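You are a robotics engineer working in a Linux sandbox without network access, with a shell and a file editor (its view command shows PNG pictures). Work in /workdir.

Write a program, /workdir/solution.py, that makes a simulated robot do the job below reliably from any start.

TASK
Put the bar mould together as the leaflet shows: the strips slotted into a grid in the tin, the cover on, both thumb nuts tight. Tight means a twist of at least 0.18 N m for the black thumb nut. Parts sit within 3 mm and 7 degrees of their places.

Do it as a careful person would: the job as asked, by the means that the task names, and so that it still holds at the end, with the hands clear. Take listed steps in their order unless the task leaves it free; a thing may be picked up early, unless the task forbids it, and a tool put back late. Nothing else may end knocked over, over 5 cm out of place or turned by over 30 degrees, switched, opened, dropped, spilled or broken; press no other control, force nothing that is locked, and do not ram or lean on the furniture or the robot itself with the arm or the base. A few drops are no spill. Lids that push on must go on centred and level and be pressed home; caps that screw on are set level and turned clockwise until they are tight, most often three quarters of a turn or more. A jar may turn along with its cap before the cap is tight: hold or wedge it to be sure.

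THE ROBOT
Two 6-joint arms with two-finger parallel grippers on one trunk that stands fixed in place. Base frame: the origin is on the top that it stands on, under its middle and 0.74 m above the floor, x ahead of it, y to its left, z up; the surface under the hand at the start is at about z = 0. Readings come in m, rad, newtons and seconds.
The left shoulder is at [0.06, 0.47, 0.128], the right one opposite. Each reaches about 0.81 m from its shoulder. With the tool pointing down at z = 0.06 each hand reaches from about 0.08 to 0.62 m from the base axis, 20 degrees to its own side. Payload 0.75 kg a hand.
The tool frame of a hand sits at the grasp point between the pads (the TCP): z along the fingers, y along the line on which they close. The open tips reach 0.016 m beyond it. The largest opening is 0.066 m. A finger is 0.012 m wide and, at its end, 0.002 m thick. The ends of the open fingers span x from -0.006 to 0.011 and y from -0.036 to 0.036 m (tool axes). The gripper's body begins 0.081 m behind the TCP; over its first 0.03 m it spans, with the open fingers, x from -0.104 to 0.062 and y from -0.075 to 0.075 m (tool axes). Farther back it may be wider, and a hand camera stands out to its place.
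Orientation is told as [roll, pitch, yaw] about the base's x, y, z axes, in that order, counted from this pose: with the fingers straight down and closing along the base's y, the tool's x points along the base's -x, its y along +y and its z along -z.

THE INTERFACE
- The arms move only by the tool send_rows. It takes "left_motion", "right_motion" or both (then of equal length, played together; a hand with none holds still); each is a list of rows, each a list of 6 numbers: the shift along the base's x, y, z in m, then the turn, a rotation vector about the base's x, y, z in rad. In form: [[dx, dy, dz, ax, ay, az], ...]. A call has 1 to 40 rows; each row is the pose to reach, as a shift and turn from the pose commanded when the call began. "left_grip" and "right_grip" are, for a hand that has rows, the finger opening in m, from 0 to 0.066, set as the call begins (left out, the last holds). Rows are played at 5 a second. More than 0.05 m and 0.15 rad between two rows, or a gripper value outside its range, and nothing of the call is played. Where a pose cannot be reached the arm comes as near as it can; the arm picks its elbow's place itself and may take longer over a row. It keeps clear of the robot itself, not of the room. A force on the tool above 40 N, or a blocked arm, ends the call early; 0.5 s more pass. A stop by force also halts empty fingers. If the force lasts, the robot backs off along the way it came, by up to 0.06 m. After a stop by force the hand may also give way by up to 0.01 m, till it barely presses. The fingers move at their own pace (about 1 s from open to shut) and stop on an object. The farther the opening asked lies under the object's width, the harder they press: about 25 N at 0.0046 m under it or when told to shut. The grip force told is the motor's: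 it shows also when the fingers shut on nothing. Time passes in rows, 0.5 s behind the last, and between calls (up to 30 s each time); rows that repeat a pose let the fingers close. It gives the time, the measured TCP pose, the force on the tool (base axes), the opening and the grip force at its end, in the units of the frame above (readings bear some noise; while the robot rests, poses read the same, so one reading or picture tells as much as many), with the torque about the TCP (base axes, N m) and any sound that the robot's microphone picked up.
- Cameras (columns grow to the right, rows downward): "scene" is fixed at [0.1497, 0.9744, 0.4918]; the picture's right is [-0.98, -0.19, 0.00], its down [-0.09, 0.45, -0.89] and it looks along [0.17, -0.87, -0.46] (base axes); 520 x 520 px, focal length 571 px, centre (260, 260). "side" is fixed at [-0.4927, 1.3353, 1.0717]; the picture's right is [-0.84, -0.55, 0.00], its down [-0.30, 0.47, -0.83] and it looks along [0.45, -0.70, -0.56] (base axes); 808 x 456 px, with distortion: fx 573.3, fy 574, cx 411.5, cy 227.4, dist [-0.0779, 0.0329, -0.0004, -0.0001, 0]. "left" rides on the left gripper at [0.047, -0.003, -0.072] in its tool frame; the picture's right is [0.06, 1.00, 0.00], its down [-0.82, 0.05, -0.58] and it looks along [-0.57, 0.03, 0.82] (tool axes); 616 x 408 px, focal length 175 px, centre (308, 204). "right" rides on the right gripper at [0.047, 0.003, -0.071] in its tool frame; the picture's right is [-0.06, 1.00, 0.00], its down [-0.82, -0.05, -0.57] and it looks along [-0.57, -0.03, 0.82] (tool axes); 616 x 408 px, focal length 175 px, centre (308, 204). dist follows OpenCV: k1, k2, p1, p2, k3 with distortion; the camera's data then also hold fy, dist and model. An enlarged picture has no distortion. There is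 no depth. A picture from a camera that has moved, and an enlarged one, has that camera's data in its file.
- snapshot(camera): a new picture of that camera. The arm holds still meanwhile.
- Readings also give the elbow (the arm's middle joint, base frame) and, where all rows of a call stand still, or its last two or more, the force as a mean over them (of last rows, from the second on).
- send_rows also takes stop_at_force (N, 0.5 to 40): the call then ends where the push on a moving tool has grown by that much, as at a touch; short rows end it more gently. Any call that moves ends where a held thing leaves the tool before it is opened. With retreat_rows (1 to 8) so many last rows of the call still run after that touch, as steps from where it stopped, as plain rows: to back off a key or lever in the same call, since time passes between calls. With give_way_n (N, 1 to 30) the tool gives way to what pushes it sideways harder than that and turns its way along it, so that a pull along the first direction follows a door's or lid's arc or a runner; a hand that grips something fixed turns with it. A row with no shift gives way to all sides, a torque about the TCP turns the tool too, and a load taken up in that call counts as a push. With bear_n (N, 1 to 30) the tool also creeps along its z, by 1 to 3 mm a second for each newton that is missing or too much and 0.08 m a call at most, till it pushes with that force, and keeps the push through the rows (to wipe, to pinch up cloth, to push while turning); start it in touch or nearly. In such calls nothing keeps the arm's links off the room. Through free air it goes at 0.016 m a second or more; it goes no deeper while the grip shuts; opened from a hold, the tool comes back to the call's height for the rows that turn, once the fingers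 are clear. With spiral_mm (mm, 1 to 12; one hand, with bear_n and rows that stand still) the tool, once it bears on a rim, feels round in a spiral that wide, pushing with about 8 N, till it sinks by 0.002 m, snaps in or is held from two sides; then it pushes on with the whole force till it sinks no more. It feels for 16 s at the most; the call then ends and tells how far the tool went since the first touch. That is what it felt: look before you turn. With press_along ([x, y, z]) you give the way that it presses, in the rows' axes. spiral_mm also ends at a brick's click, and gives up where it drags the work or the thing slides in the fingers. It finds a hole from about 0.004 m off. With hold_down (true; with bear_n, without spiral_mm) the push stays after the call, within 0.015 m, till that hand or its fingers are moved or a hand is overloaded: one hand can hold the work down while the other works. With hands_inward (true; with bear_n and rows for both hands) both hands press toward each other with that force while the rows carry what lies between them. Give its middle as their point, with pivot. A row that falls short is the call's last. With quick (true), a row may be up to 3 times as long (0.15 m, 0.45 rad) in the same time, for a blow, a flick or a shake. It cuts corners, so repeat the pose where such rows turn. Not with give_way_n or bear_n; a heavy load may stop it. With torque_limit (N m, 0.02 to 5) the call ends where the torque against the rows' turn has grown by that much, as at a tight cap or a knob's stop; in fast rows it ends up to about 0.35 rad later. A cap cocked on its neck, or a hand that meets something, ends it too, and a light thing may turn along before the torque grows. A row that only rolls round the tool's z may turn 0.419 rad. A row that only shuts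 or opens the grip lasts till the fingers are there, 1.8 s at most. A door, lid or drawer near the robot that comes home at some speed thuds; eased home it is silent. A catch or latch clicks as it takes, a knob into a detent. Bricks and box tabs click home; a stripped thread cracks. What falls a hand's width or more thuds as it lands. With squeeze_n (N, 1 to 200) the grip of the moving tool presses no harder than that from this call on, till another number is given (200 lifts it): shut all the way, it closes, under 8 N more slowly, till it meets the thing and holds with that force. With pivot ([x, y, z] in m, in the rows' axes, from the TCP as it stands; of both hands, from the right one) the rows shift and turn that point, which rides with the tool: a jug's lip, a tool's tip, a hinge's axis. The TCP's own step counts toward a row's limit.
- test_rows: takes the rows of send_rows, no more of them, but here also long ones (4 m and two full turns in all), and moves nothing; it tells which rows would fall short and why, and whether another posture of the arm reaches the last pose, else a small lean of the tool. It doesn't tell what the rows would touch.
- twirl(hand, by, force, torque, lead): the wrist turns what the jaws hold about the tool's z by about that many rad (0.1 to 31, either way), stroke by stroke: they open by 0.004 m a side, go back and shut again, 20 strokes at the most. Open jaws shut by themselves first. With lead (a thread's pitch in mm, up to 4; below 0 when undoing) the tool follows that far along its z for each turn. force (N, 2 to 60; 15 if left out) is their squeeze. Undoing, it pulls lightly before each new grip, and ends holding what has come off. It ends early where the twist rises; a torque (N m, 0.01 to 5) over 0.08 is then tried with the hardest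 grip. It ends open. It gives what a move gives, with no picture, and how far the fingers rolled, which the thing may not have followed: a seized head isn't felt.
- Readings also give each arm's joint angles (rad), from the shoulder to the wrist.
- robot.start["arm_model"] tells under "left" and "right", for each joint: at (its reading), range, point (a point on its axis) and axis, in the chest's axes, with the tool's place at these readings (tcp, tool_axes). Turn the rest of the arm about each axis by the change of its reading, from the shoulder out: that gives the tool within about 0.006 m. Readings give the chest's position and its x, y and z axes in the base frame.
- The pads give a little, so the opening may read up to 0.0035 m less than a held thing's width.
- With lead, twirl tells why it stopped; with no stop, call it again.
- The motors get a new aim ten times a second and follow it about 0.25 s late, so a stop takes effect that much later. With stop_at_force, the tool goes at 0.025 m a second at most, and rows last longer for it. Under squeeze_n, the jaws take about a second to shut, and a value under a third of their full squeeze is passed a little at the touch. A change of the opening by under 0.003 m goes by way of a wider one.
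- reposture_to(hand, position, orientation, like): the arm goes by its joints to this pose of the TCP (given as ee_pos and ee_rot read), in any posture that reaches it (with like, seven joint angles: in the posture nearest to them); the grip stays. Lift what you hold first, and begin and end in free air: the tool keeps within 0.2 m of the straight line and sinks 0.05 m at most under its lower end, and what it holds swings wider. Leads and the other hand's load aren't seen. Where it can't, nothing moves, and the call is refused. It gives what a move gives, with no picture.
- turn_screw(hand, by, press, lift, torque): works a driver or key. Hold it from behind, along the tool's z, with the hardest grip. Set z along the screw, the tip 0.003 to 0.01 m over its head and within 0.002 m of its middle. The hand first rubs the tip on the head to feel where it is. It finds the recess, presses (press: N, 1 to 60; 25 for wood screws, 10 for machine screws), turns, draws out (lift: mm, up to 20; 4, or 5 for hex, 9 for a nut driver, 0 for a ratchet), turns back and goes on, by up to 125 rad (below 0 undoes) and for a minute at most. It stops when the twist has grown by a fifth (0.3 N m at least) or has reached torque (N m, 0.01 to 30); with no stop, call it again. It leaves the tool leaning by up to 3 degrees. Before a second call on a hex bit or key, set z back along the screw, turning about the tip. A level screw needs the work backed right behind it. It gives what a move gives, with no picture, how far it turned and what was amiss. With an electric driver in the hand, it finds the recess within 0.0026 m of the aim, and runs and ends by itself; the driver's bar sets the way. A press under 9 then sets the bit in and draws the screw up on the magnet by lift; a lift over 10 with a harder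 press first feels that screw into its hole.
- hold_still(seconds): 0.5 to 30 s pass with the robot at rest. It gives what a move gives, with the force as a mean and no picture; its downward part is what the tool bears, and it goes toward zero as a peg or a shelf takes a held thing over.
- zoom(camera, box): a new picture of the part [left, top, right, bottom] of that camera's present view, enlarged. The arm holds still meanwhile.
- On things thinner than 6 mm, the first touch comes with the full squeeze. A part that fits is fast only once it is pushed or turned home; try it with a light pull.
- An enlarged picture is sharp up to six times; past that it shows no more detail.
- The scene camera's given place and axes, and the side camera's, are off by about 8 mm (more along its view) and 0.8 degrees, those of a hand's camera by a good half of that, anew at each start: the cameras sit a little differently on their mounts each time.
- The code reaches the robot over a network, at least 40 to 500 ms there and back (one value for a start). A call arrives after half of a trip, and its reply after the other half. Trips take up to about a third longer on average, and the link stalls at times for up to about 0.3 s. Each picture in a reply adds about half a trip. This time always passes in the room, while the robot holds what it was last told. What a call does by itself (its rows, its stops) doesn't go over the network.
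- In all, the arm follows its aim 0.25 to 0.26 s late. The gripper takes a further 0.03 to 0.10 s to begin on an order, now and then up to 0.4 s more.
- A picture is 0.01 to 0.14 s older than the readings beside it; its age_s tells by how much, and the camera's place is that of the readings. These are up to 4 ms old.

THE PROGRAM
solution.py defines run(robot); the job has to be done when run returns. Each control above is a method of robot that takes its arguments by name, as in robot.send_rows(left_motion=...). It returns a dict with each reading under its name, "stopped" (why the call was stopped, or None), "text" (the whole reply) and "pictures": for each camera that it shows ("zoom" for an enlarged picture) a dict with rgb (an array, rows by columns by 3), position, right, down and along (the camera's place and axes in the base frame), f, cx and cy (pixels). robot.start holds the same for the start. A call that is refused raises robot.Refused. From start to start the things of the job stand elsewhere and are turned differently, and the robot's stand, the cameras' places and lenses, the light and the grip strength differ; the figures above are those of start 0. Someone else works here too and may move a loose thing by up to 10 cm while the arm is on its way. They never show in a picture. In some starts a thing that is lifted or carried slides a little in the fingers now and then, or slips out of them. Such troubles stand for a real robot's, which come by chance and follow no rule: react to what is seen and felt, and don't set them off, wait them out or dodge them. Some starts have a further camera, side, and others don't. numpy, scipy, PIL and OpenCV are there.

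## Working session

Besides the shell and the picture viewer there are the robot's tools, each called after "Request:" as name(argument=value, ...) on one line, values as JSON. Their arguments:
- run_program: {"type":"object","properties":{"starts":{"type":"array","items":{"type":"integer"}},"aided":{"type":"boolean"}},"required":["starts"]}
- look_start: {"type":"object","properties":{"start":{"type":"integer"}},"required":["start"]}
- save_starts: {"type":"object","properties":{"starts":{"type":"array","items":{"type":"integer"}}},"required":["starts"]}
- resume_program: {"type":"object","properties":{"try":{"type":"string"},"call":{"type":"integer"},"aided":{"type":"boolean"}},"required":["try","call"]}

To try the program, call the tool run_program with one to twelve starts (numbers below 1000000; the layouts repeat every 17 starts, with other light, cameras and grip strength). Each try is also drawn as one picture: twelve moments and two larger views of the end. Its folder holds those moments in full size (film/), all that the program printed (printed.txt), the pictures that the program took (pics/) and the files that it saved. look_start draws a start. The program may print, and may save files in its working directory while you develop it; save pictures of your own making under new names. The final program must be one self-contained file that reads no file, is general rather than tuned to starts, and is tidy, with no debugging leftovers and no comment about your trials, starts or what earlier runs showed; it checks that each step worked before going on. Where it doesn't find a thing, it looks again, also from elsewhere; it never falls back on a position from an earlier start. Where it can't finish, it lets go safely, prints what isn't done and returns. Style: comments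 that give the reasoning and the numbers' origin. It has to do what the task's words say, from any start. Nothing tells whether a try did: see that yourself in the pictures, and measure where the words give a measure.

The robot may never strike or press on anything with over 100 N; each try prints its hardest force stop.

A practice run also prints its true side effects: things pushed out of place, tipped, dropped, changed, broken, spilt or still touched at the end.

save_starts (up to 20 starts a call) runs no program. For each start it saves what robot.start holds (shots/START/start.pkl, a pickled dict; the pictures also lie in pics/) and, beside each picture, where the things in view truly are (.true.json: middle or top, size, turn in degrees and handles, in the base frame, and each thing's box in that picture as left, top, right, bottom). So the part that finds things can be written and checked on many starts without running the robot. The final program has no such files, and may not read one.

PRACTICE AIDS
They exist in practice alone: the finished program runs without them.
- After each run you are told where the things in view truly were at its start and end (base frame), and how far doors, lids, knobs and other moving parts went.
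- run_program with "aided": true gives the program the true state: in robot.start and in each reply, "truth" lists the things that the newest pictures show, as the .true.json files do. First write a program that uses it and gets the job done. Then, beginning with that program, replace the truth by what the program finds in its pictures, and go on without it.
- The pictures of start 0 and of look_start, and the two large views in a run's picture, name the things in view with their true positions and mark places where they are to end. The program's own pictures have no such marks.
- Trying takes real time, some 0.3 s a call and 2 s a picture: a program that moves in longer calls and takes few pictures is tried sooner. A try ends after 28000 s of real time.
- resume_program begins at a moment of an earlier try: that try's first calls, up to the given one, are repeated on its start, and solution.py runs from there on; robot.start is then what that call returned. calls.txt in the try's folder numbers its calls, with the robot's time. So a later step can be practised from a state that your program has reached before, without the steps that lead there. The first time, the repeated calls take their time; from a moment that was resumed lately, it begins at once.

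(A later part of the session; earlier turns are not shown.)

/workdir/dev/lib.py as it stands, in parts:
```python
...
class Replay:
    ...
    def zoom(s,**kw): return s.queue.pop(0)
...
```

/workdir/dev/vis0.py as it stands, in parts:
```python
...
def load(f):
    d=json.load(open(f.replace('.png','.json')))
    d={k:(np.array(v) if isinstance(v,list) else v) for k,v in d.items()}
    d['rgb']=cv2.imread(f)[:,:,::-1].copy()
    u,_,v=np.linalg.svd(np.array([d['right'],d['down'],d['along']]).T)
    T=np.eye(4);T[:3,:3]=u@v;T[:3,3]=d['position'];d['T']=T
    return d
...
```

View /workdir/runs/040_start609/film.png

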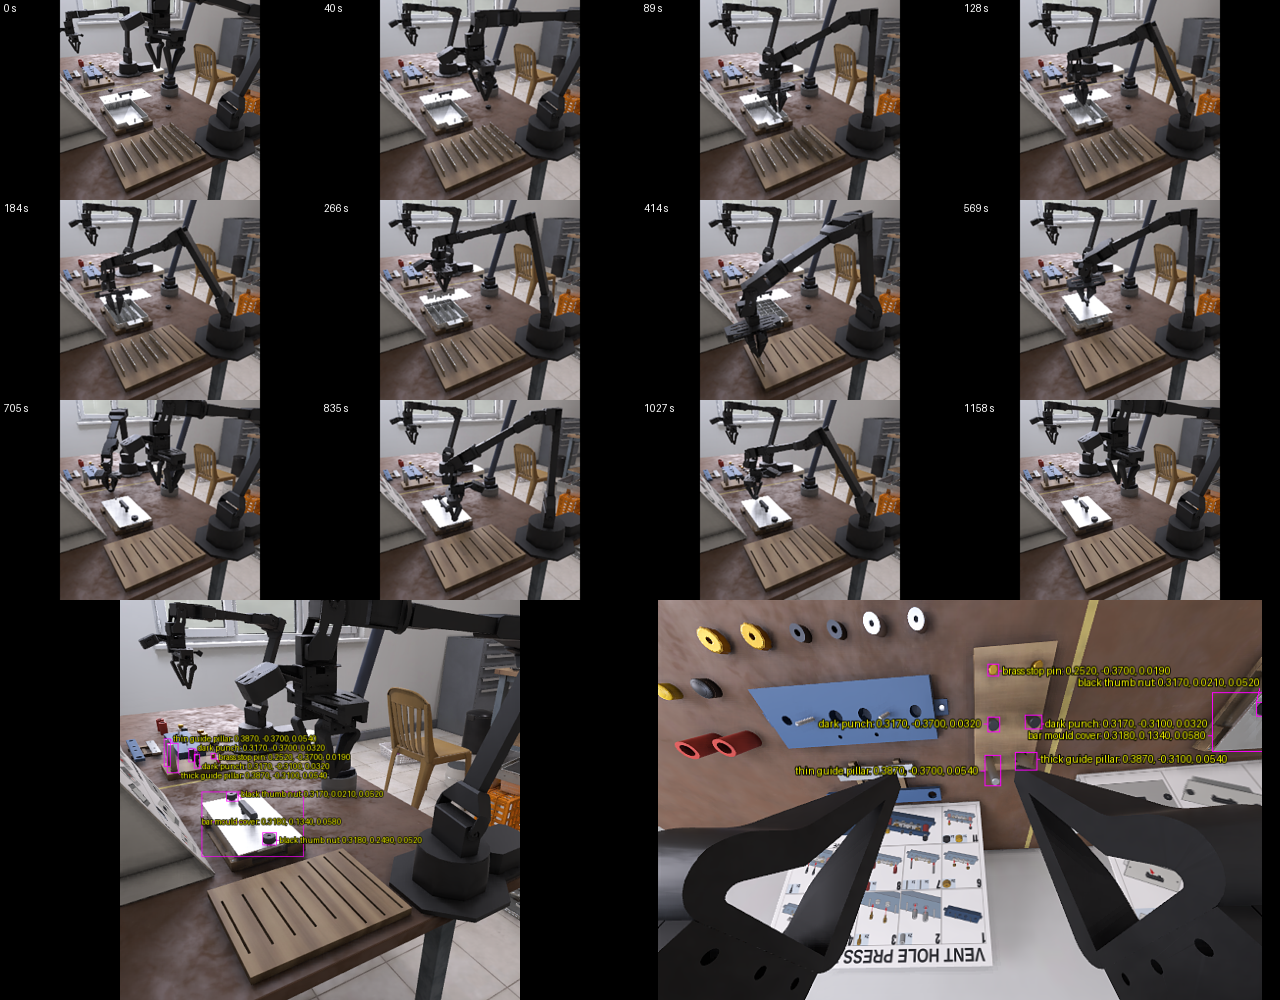

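Request:
run_program(starts=[613,614,615,616,617])

```text
start 613: the program ran to its end; ended at 1000 s after 594 calls; force stops 0; side effects: none; picture: runs/041_start613/film.png
truly, at the start (base frame, m): long slotted strip middle [0.241, 0.45, 0.019], turned -90.0 degrees; long slotted strip middle [0.277, 0.45, 0.019], turned -90.0 degrees; long slotted strip middle [0.313, 0.45, 0.019], turned -90.0 degrees; short slotted strip middle [0.349, 0.45, 0.019], turned -90.0 degrees; short slotted strip middle [0.385, 0.45, 0.019], turned -90.0 degrees; short slotted strip middle [0.421, 0.45, 0.019], turned -90.0 degrees; short slotted strip middle [0.457, 0.45, 0.019], turned -90.0 degrees; short slotted strip middle [0.493, 0.45, 0.019], turned -90.0 degrees; bar mould cover middle [0.37, -0.118, 0.016], turned 173.0 degrees; black thumb nut middle [0.161, 0.216, 0.008], turned -145.0 degrees; black thumb nut middle [0.496, 0.137, 0.008], turned 48.0 degrees; silver stripper bar middle [0.452, -0.545, 0.016], turned -90.0 degrees; thin guide pillar middle [0.437, -0.32, 0.054], turned -90.0 degrees; dark punch middle [0.367, -0.32, 0.032], turned -90.0 degrees; blue punch plate middle [0.512, -0.545, 0.017], turned -90.0 degrees; round die middle [0.247, -0.47, 0.014], turned -90.0 degrees
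truly, at the end (base frame, m): long slotted strip middle [0.335, 0.185, 0.025], turned -90.0 degrees; long slotted strip middle [0.367, 0.185, 0.025], turned -91.0 degrees; long slotted strip middle [0.399, 0.184, 0.025], turned -90.0 degrees; short slotted strip middle [0.366, 0.121, 0.025], turned -1.0 degrees; short slotted strip middle [0.367, 0.152, 0.025], turned 0.0 degrees; short slotted strip middle [0.368, 0.184, 0.025], turned 0.0 degrees; short slotted strip middle [0.368, 0.216, 0.025], turned 0.0 degrees; short slotted strip middle [0.368, 0.249, 0.025], turned 0.0 degrees; bar mould cover middle [0.368, 0.185, 0.058], turned -90.0 degrees; black thumb nut middle [0.366, 0.071, 0.052], turned -86.0 degrees; black thumb nut middle [0.368, 0.299, 0.052], turned 169.0 degrees; dark punch middle [0.367, -0.32, 0.032], turned -90.0 degrees; round die middle [0.247, -0.415, 0.014], turned -90.0 degrees; round die middle [0.247, -0.47, 0.014], turned -90.0 degrees; brass stop pin middle [0.302, -0.32, 0.019], turned -90.0 degrees; thin guide pillar middle [0.437, -0.32, 0.054], turned -90.0 degrees
strip 1 is in its place
strip 2 is in its place
strip 3 is in its place
strip 4 is in its place
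strip 5 is in its place
strip 6 is in its place
strip 7 is in its place
strip 8 is in its place
the cover is in its place
thumb nut 1 is in its place
thumb nut 2 is in its place
thumb nut 1 is tight
thumb nut 2 is tight

start 614: the program ran to its end; ended at 924 s after 585 calls; force stops 0; side effects: none; picture: runs/041_start614/film.png
truly, at the start (base frame, m): long slotted strip middle [0.241, 0.4, 0.019], turned -90.0 degrees; long slotted strip middle [0.277, 0.4, 0.019], turned -90.0 degrees; long slotted strip middle [0.313, 0.4, 0.019], turned -90.0 degrees; short slotted strip middle [0.349, 0.4, 0.019], turned -90.0 degrees; short slotted strip middle [0.385, 0.4, 0.019], turned -90.0 degrees; short slotted strip middle [0.421, 0.4, 0.019], turned -90.0 degrees; short slotted strip middle [0.457, 0.4, 0.019], turned -90.0 degrees; short slotted strip middle [0.493, 0.4, 0.019], turned -90.0 degrees; bar mould cover middle [0.308, -0.135, 0.016], turned -1.0 degrees; black thumb nut middle [0.251, 0.202, 0.008], turned -87.0 degrees; black thumb nut middle [0.191, 0.079, 0.008], turned 57.0 degrees; thin guide pillar middle [0.437, -0.37, 0.054], turned -90.0 degrees; dark punch middle [0.367, -0.37, 0.032], turned -90.0 degrees; thick guide pillar middle [0.437, -0.31, 0.054], turned -90.0 degrees; brass stop pin middle [0.302, -0.37, 0.019], turned -90.0 degrees; dark punch middle [0.367, -0.31, 0.032], turned -90.0 degrees
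truly, at the end (base frame, m): long slotted strip middle [0.335, 0.135, 0.025], turned -90.0 degrees; long slotted strip middle [0.367, 0.135, 0.025], turned -91.0 degrees; long slotted strip middle [0.4, 0.135, 0.025], turned -90.0 degrees; short slotted strip middle [0.367, 0.071, 0.025], turned 0.0 degrees; short slotted strip middle [0.367, 0.104, 0.025], turned 0.0 degrees; short slotted strip middle [0.367, 0.135, 0.025], turned 0.0 degrees; short slotted strip middle [0.368, 0.167, 0.025], turned 0.0 degrees; short slotted strip middle [0.368, 0.199, 0.025], turned 0.0 degrees; bar mould cover middle [0.368, 0.135, 0.058], turned -90.0 degrees; black thumb nut middle [0.366, 0.021, 0.052], turned -88.0 degrees; black thumb nut middle [0.368, 0.249, 0.052], turned 7.0 degrees; dark punch middle [0.367, -0.37, 0.032], turned -90.0 degrees; brass stop pin middle [0.302, -0.37, 0.019], turned -90.0 degrees; round die middle [0.247, -0.465, 0.014], turned -90.0 degrees; dark punch middle [0.367, -0.31, 0.032], turned -90.0 degrees; thin guide pillar middle [0.437, -0.37, 0.054], turned -90.0 degrees
strip 1 is in its place
strip 2 is in its place
strip 3 is in its place
strip 4 is in its place
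strip 5 is in its place
strip 6 is in its place
strip 7 is in its place
strip 8 is in its place
the cover is in its place
thumb nut 1 is in its place
thumb nut 2 is in its place
thumb nut 1 is tight
thumb nut 2 is tight

start 615: the program ran to its end; ended at 1261 s after 636 calls; force stops 0; side effects: none; picture: runs/041_start615/film.png
truly, at the start (base frame, m): long slotted strip middle [0.241, 0.4, 0.019], turned -90.0 degrees; long slotted strip middle [0.277, 0.4, 0.019], turned -90.0 degrees; long slotted strip middle [0.313, 0.4, 0.019], turned -90.0 degrees; short slotted strip middle [0.349, 0.4, 0.019], turned -90.0 degrees; short slotted strip middle [0.385, 0.4, 0.019], turned -90.0 degrees; short slotted strip middle [0.421, 0.4, 0.019], turned -90.0 degrees; short slotted strip middle [0.457, 0.4, 0.019], turned -90.0 degrees; short slotted strip middle [0.493, 0.4, 0.019], turned -90.0 degrees; bar mould cover middle [0.243, -0.135, 0.016], turned -14.0 degrees; black thumb nut middle [0.194, 0.134, 0.008], turned 177.0 degrees; black thumb nut middle [0.457, -0.128, 0.008], turned 77.0 degrees; thin guide pillar middle [0.437, -0.37, 0.054], turned -90.0 degrees; dark punch middle [0.367, -0.37, 0.032], turned -90.0 degrees; thick guide pillar middle [0.437, -0.31, 0.054], turned -90.0 degrees; brass stop pin middle [0.302, -0.37, 0.019], turned -90.0 degrees; dark punch middle [0.367, -0.31, 0.032], turned -90.0 degrees
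truly, at the end (base frame, m): long slotted strip middle [0.335, 0.135, 0.025], turned -90.0 degrees; long slotted strip middle [0.367, 0.134, 0.025], turned -90.0 degrees; long slotted strip middle [0.399, 0.134, 0.025], turned -90.0 degrees; short slotted strip middle [0.367, 0.07, 0.025], turned -1.0 degrees; short slotted strip middle [0.367, 0.102, 0.025], turned -1.0 degrees; short slotted strip middle [0.367, 0.134, 0.025], turned 0.0 degrees; short slotted strip middle [0.367, 0.167, 0.025], turned 0.0 degrees; short slotted strip middle [0.368, 0.198, 0.025], turned 0.0 degrees; bar mould cover middle [0.368, 0.133, 0.058], turned 90.0 degrees; black thumb nut middle [0.368, 0.248, 0.052], turned 179.0 degrees; black thumb nut middle [0.367, 0.021, 0.052], turned 122.0 degrees; dark punch middle [0.367, -0.37, 0.032], turned -90.0 degrees; brass stop pin middle [0.302, -0.37, 0.019], turned -90.0 degrees; round die middle [0.247, -0.465, 0.014], turned -90.0 degrees; dark punch middle [0.367, -0.31, 0.032], turned -90.0 degrees; thin guide pillar middle [0.437, -0.37, 0.054], turned -90.0 degrees
strip 1 is in its place
strip 2 is in its place
strip 3 is in its place
strip 4 is in its place
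strip 5 is in its place
strip 6 is in its place
strip 7 is in its place
strip 8 is in its place
the cover is in its place
thumb nut 1 is in its place
thumb nut 2 is in its place
thumb nut 1 is tight
thumb nut 2 is tight

start 616: the program ran to its end; ended at 977 s after 598 calls; force stops 0; side effects: none; picture: runs/041_start616/film.png
truly, at the start (base frame, m): long slotted strip middle [0.241, 0.4, 0.019], turned -90.0 degrees; long slotted strip middle [0.277, 0.4, 0.019], turned -90.0 degrees; long slotted strip middle [0.313, 0.4, 0.019], turned -90.0 degrees; short slotted strip middle [0.349, 0.4, 0.019], turned -90.0 degrees; short slotted strip middle [0.385, 0.4, 0.019], turned -90.0 degrees; short slotted strip middle [0.421, 0.4, 0.019], turned -90.0 degrees; short slotted strip middle [0.457, 0.4, 0.019], turned -90.0 degrees; short slotted strip middle [0.493, 0.4, 0.019], turned -90.0 degrees; bar mould cover middle [0.363, -0.156, 0.016], turned 3.0 degrees; black thumb nut middle [0.489, 0.234, 0.008], turned 169.0 degrees; black thumb nut middle [0.422, -0.024, 0.008], turned -166.0 degrees; bar mould tin middle [0.367, 0.135, 0.032], turned -90.0 degrees; dark punch middle [0.367, -0.31, 0.032], turned -90.0 degrees; brass stop pin middle [0.302, -0.31, 0.019], turned -90.0 degrees; leaflet middle [0.629, 0.119, 0.133], turned -88.0 degrees; thick guide pillar middle [0.437, -0.31, 0.054], turned -90.0 degrees
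truly, at the end (base frame, m): long slotted strip middle [0.336, 0.135, 0.025], turned -90.0 degrees; long slotted strip middle [0.368, 0.135, 0.025], turned -90.0 degrees; long slotted strip middle [0.4, 0.135, 0.025], turned -90.0 degrees; short slotted strip middle [0.368, 0.071, 0.025], turned 0.0 degrees; short slotted strip middle [0.368, 0.103, 0.025], turned 0.0 degrees; short slotted strip middle [0.368, 0.135, 0.025], turned 0.0 degrees; short slotted strip middle [0.368, 0.167, 0.025], turned 0.0 degrees; short slotted strip middle [0.368, 0.199, 0.025], turned 0.0 degrees; bar mould cover middle [0.368, 0.135, 0.058], turned 89.0 degrees; black thumb nut middle [0.367, 0.021, 0.052], turned 83.0 degrees; black thumb nut middle [0.368, 0.249, 0.052], turned 19.0 degrees; dark punch middle [0.367, -0.37, 0.032], turned -90.0 degrees; brass stop pin middle [0.302, -0.37, 0.019], turned -90.0 degrees; round die middle [0.247, -0.465, 0.014], turned -90.0 degrees; dark punch middle [0.367, -0.31, 0.032], turned -90.0 degrees; thin guide pillar middle [0.437, -0.37, 0.054], turned -90.0 degrees
strip 1 is in its place
strip 2 is in its place
strip 3 is in its place
strip 4 is in its place
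strip 5 is in its place
strip 6 is in its place
strip 7 is in its place
strip 8 is in its place
Trouble: the cover is not where it was
the cover is in its place
thumb nut 1 is in its place
thumb nut 2 is in its place
thumb nut 1 is tight
thumb nut 2 is tight

start 617: the program ran to its end; ended at 1191 s after 705 calls; force stops 0; side effects: none; picture: runs/041_start617/film.png
truly, at the start (base frame, m): long slotted strip middle [0.241, 0.4, 0.019], turned -90.0 degrees; long slotted strip middle [0.277, 0.4, 0.019], turned -90.0 degrees; long slotted strip middle [0.313, 0.4, 0.019], turned -90.0 degrees; short slotted strip middle [0.349, 0.4, 0.019], turned -90.0 degrees; short slotted strip middle [0.385, 0.4, 0.019], turned -90.0 degrees; short slotted strip middle [0.421, 0.4, 0.019], turned -90.0 degrees; short slotted strip middle [0.457, 0.4, 0.019], turned -90.0 degrees; short slotted strip middle [0.493, 0.4, 0.019], turned -90.0 degrees; bar mould cover middle [0.201, -0.153, 0.016], turned 157.0 degrees; black thumb nut middle [0.14, 0.346, 0.008], turned -3.0 degrees; black thumb nut middle [0.228, 0.026, 0.008], turned -42.0 degrees; thin guide pillar middle [0.437, -0.37, 0.054], turned -90.0 degrees; dark punch middle [0.367, -0.37, 0.032], turned -90.0 degrees; thick guide pillar middle [0.437, -0.31, 0.054], turned -90.0 degrees; brass stop pin middle [0.302, -0.37, 0.019], turned -90.0 degrees; dark punch middle [0.367, -0.31, 0.032], turned -90.0 degrees
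truly, at the end (base frame, m): long slotted strip middle [0.336, 0.134, 0.025], turned -90.0 degrees; long slotted strip middle [0.368, 0.134, 0.025], turned -90.0 degrees; long slotted strip middle [0.4, 0.134, 0.025], turned -90.0 degrees; short slotted strip middle [0.368, 0.07, 0.025], turned 0.0 degrees; short slotted strip middle [0.368, 0.102, 0.025], turned 0.0 degrees; short slotted strip middle [0.368, 0.134, 0.025], turned 0.0 degrees; short slotted strip middle [0.368, 0.166, 0.025], turned 0.0 degrees; short slotted strip middle [0.368, 0.198, 0.025], turned 0.0 degrees; bar mould cover middle [0.367, 0.133, 0.058], turned 90.0 degrees; black thumb nut middle [0.368, 0.02, 0.052], turned 43.0 degrees; black thumb nut middle [0.368, 0.248, 0.052], turned -54.0 degrees; dark punch middle [0.367, -0.37, 0.032], turned -90.0 degrees; brass stop pin middle [0.302, -0.37, 0.019], turned -90.0 degrees; dark punch middle [0.367, -0.31, 0.032], turned -90.0 degrees; thin guide pillar middle [0.437, -0.37, 0.054], turned -90.0 degrees; round die middle [0.247, -0.465, 0.014], turned -90.0 degrees
strip 1 is in its place
strip 2 is in its place
strip 3 is in its place
strip 4 is in its place
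strip 5 is in its place
strip 6 is in its place
strip 7 is in its place
strip 8 is in its place
Trouble: the cover is not where it was
the cover is in its place
thumb nut 1 is in its place
thumb nut 2 is in its place
thumb nut 1 is tight
thumb nut 2 is tight
```

```bash
cd /workdir
cmp solution.py tmp/final_040.py && cmp solution.py runs/041_start617/solution.py && echo "solution.py = the version tried"
grep -nE "open\(|pickle|truth|imwrite|import |print\(" solution.py; grep -niE "trial|earlier run|start [0-9]|layout|debug|TODO" solution.py; awk 'length>100' solution.py | wc -l
python3 - <<'E'
import glob,json,cv2,numpy as np
rows=[]
for d in ('040_start611','041_start616','041_start617'):
    P=[(f,json.load(open(f))) for f in sorted(glob.glob('runs/%s/pics/*zoom.json'%d))]
    k=next(i for i,(f,j) in enumerate(P) if i>40 and j['position'][2]<0.24 and j['position'][1]<-0.03)
    row=[]
    for f,j in P[k-1:k+4]:
        im=cv2.resize(cv2.imread(f.replace('.json','.png')),(310,205));cv2.putText(im,'%s #%s %s'%(d[-3:],f.split('/')[-1][:3],np.round(j['position'],2)),(3,14),0,0.45,(0,255,255),1);row.append(im)
    rows.append(np.hstack(row))
cv2.imwrite('tmp/a.png',np.vstack(rows))
E
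```

```text
solution.py = the version tried
13:from itertools import cycle, islice
15:import cv2
16:import numpy as np
17:from scipy import fft, ndimage
18:from scipy.spatial.transform import Rotation
906:def footprint(pose, half):
978:            taken &= ~footprint(thing.pose(), thing.half + 10 * MM)     # with its smear
979:            known = np.maximum(known, height * footprint(thing.pose(), thing.half))
1253:                welcome *= ~footprint(self.tin.pose(), NEST_HALF)
1260:                again = self.table.match(thing.shape, welcome * footprint(guess, 0.04))
1264:                    welcome *= 1 - 0.5 * footprint(again, 0.03)
1565:                print("Trouble:", trouble)
1576:            print(part.name, "is", state)
1579:        print("Not done:", part.name, "is not", state)
0
```

View /workdir/tmp/a.png

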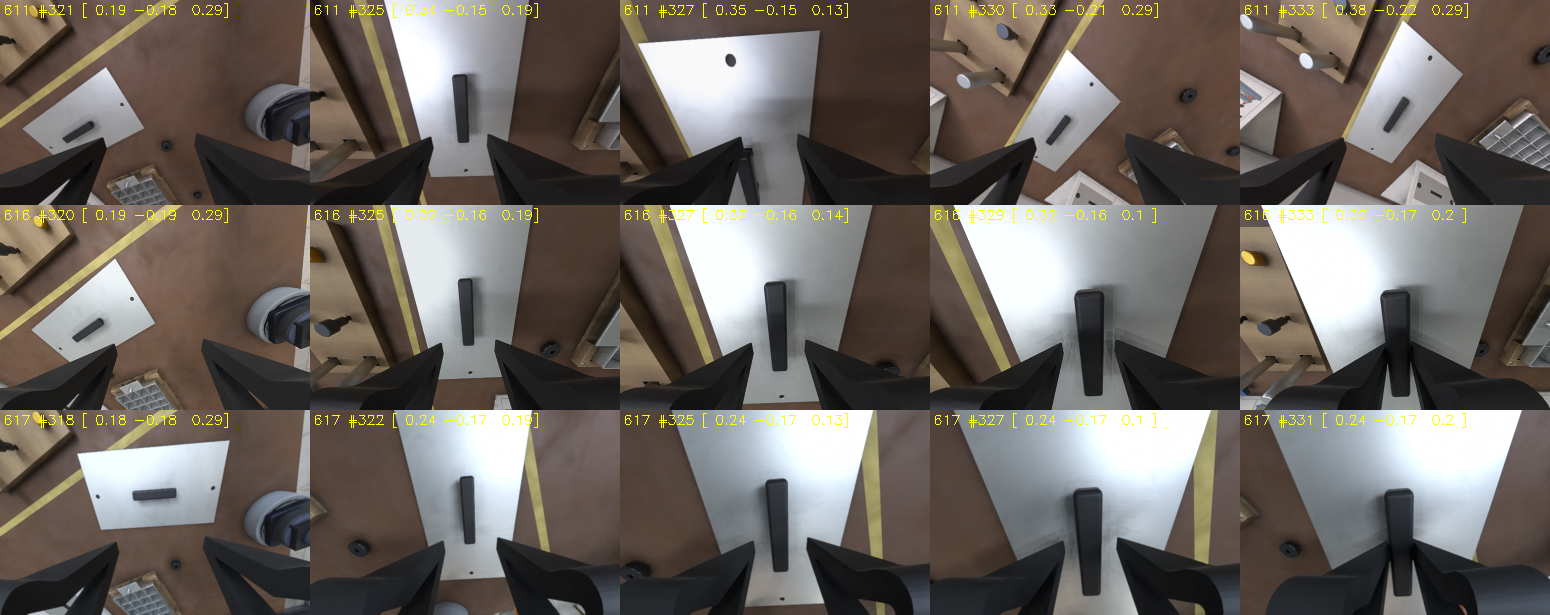

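```bash
cd /workdir && python3 - <<'E'
import glob,json,cv2,numpy as np
rows=[]
for d,n in (('041_start616',333),('041_start617',331)):
    P=[(f,json.load(open(f))) for f in sorted(glob.glob('runs/%s/pics/*zoom.json'%d)) if int(f.split('/')[-1][:3])>n][:10]
    row=[]
    for f,j in P:
        im=cv2.resize(cv2.imread(f.replace('.json','.png')),(310,205));cv2.putText(im,'%s #%s %s'%(d[-3:],f.split('/')[-1][:3],np.round(j['position'],2)),(3,14),0,0.45,(0,0,255),1);row.append(im)
    rows+=[np.hstack(row[:5]),np.hstack(row[5:])]
cv2.imwrite('tmp/a.png',np.vstack(rows))
E
```

```text
(no output)
```

View /workdir/tmp/a.png

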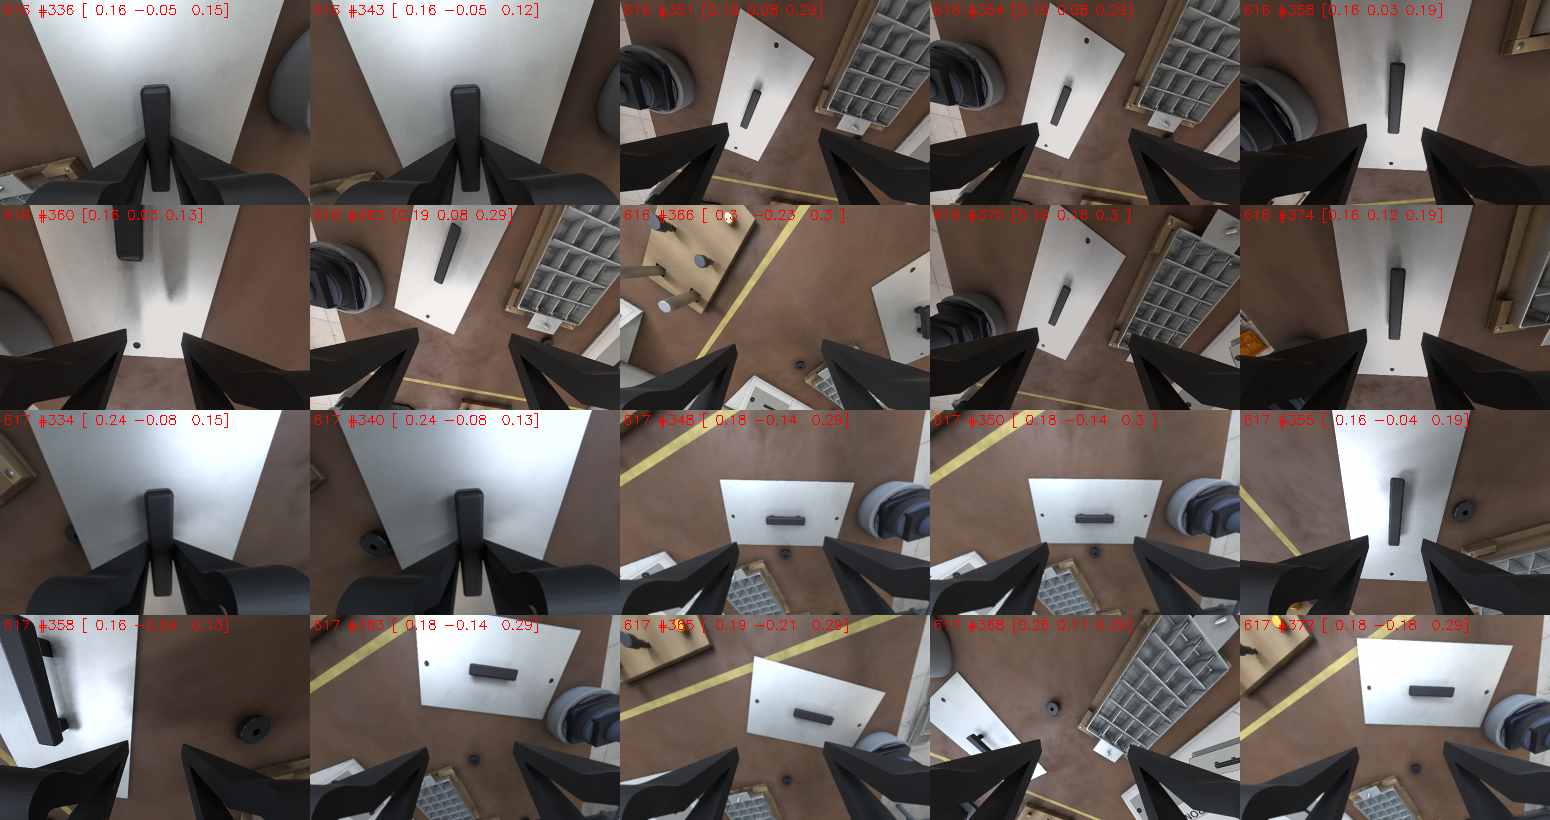

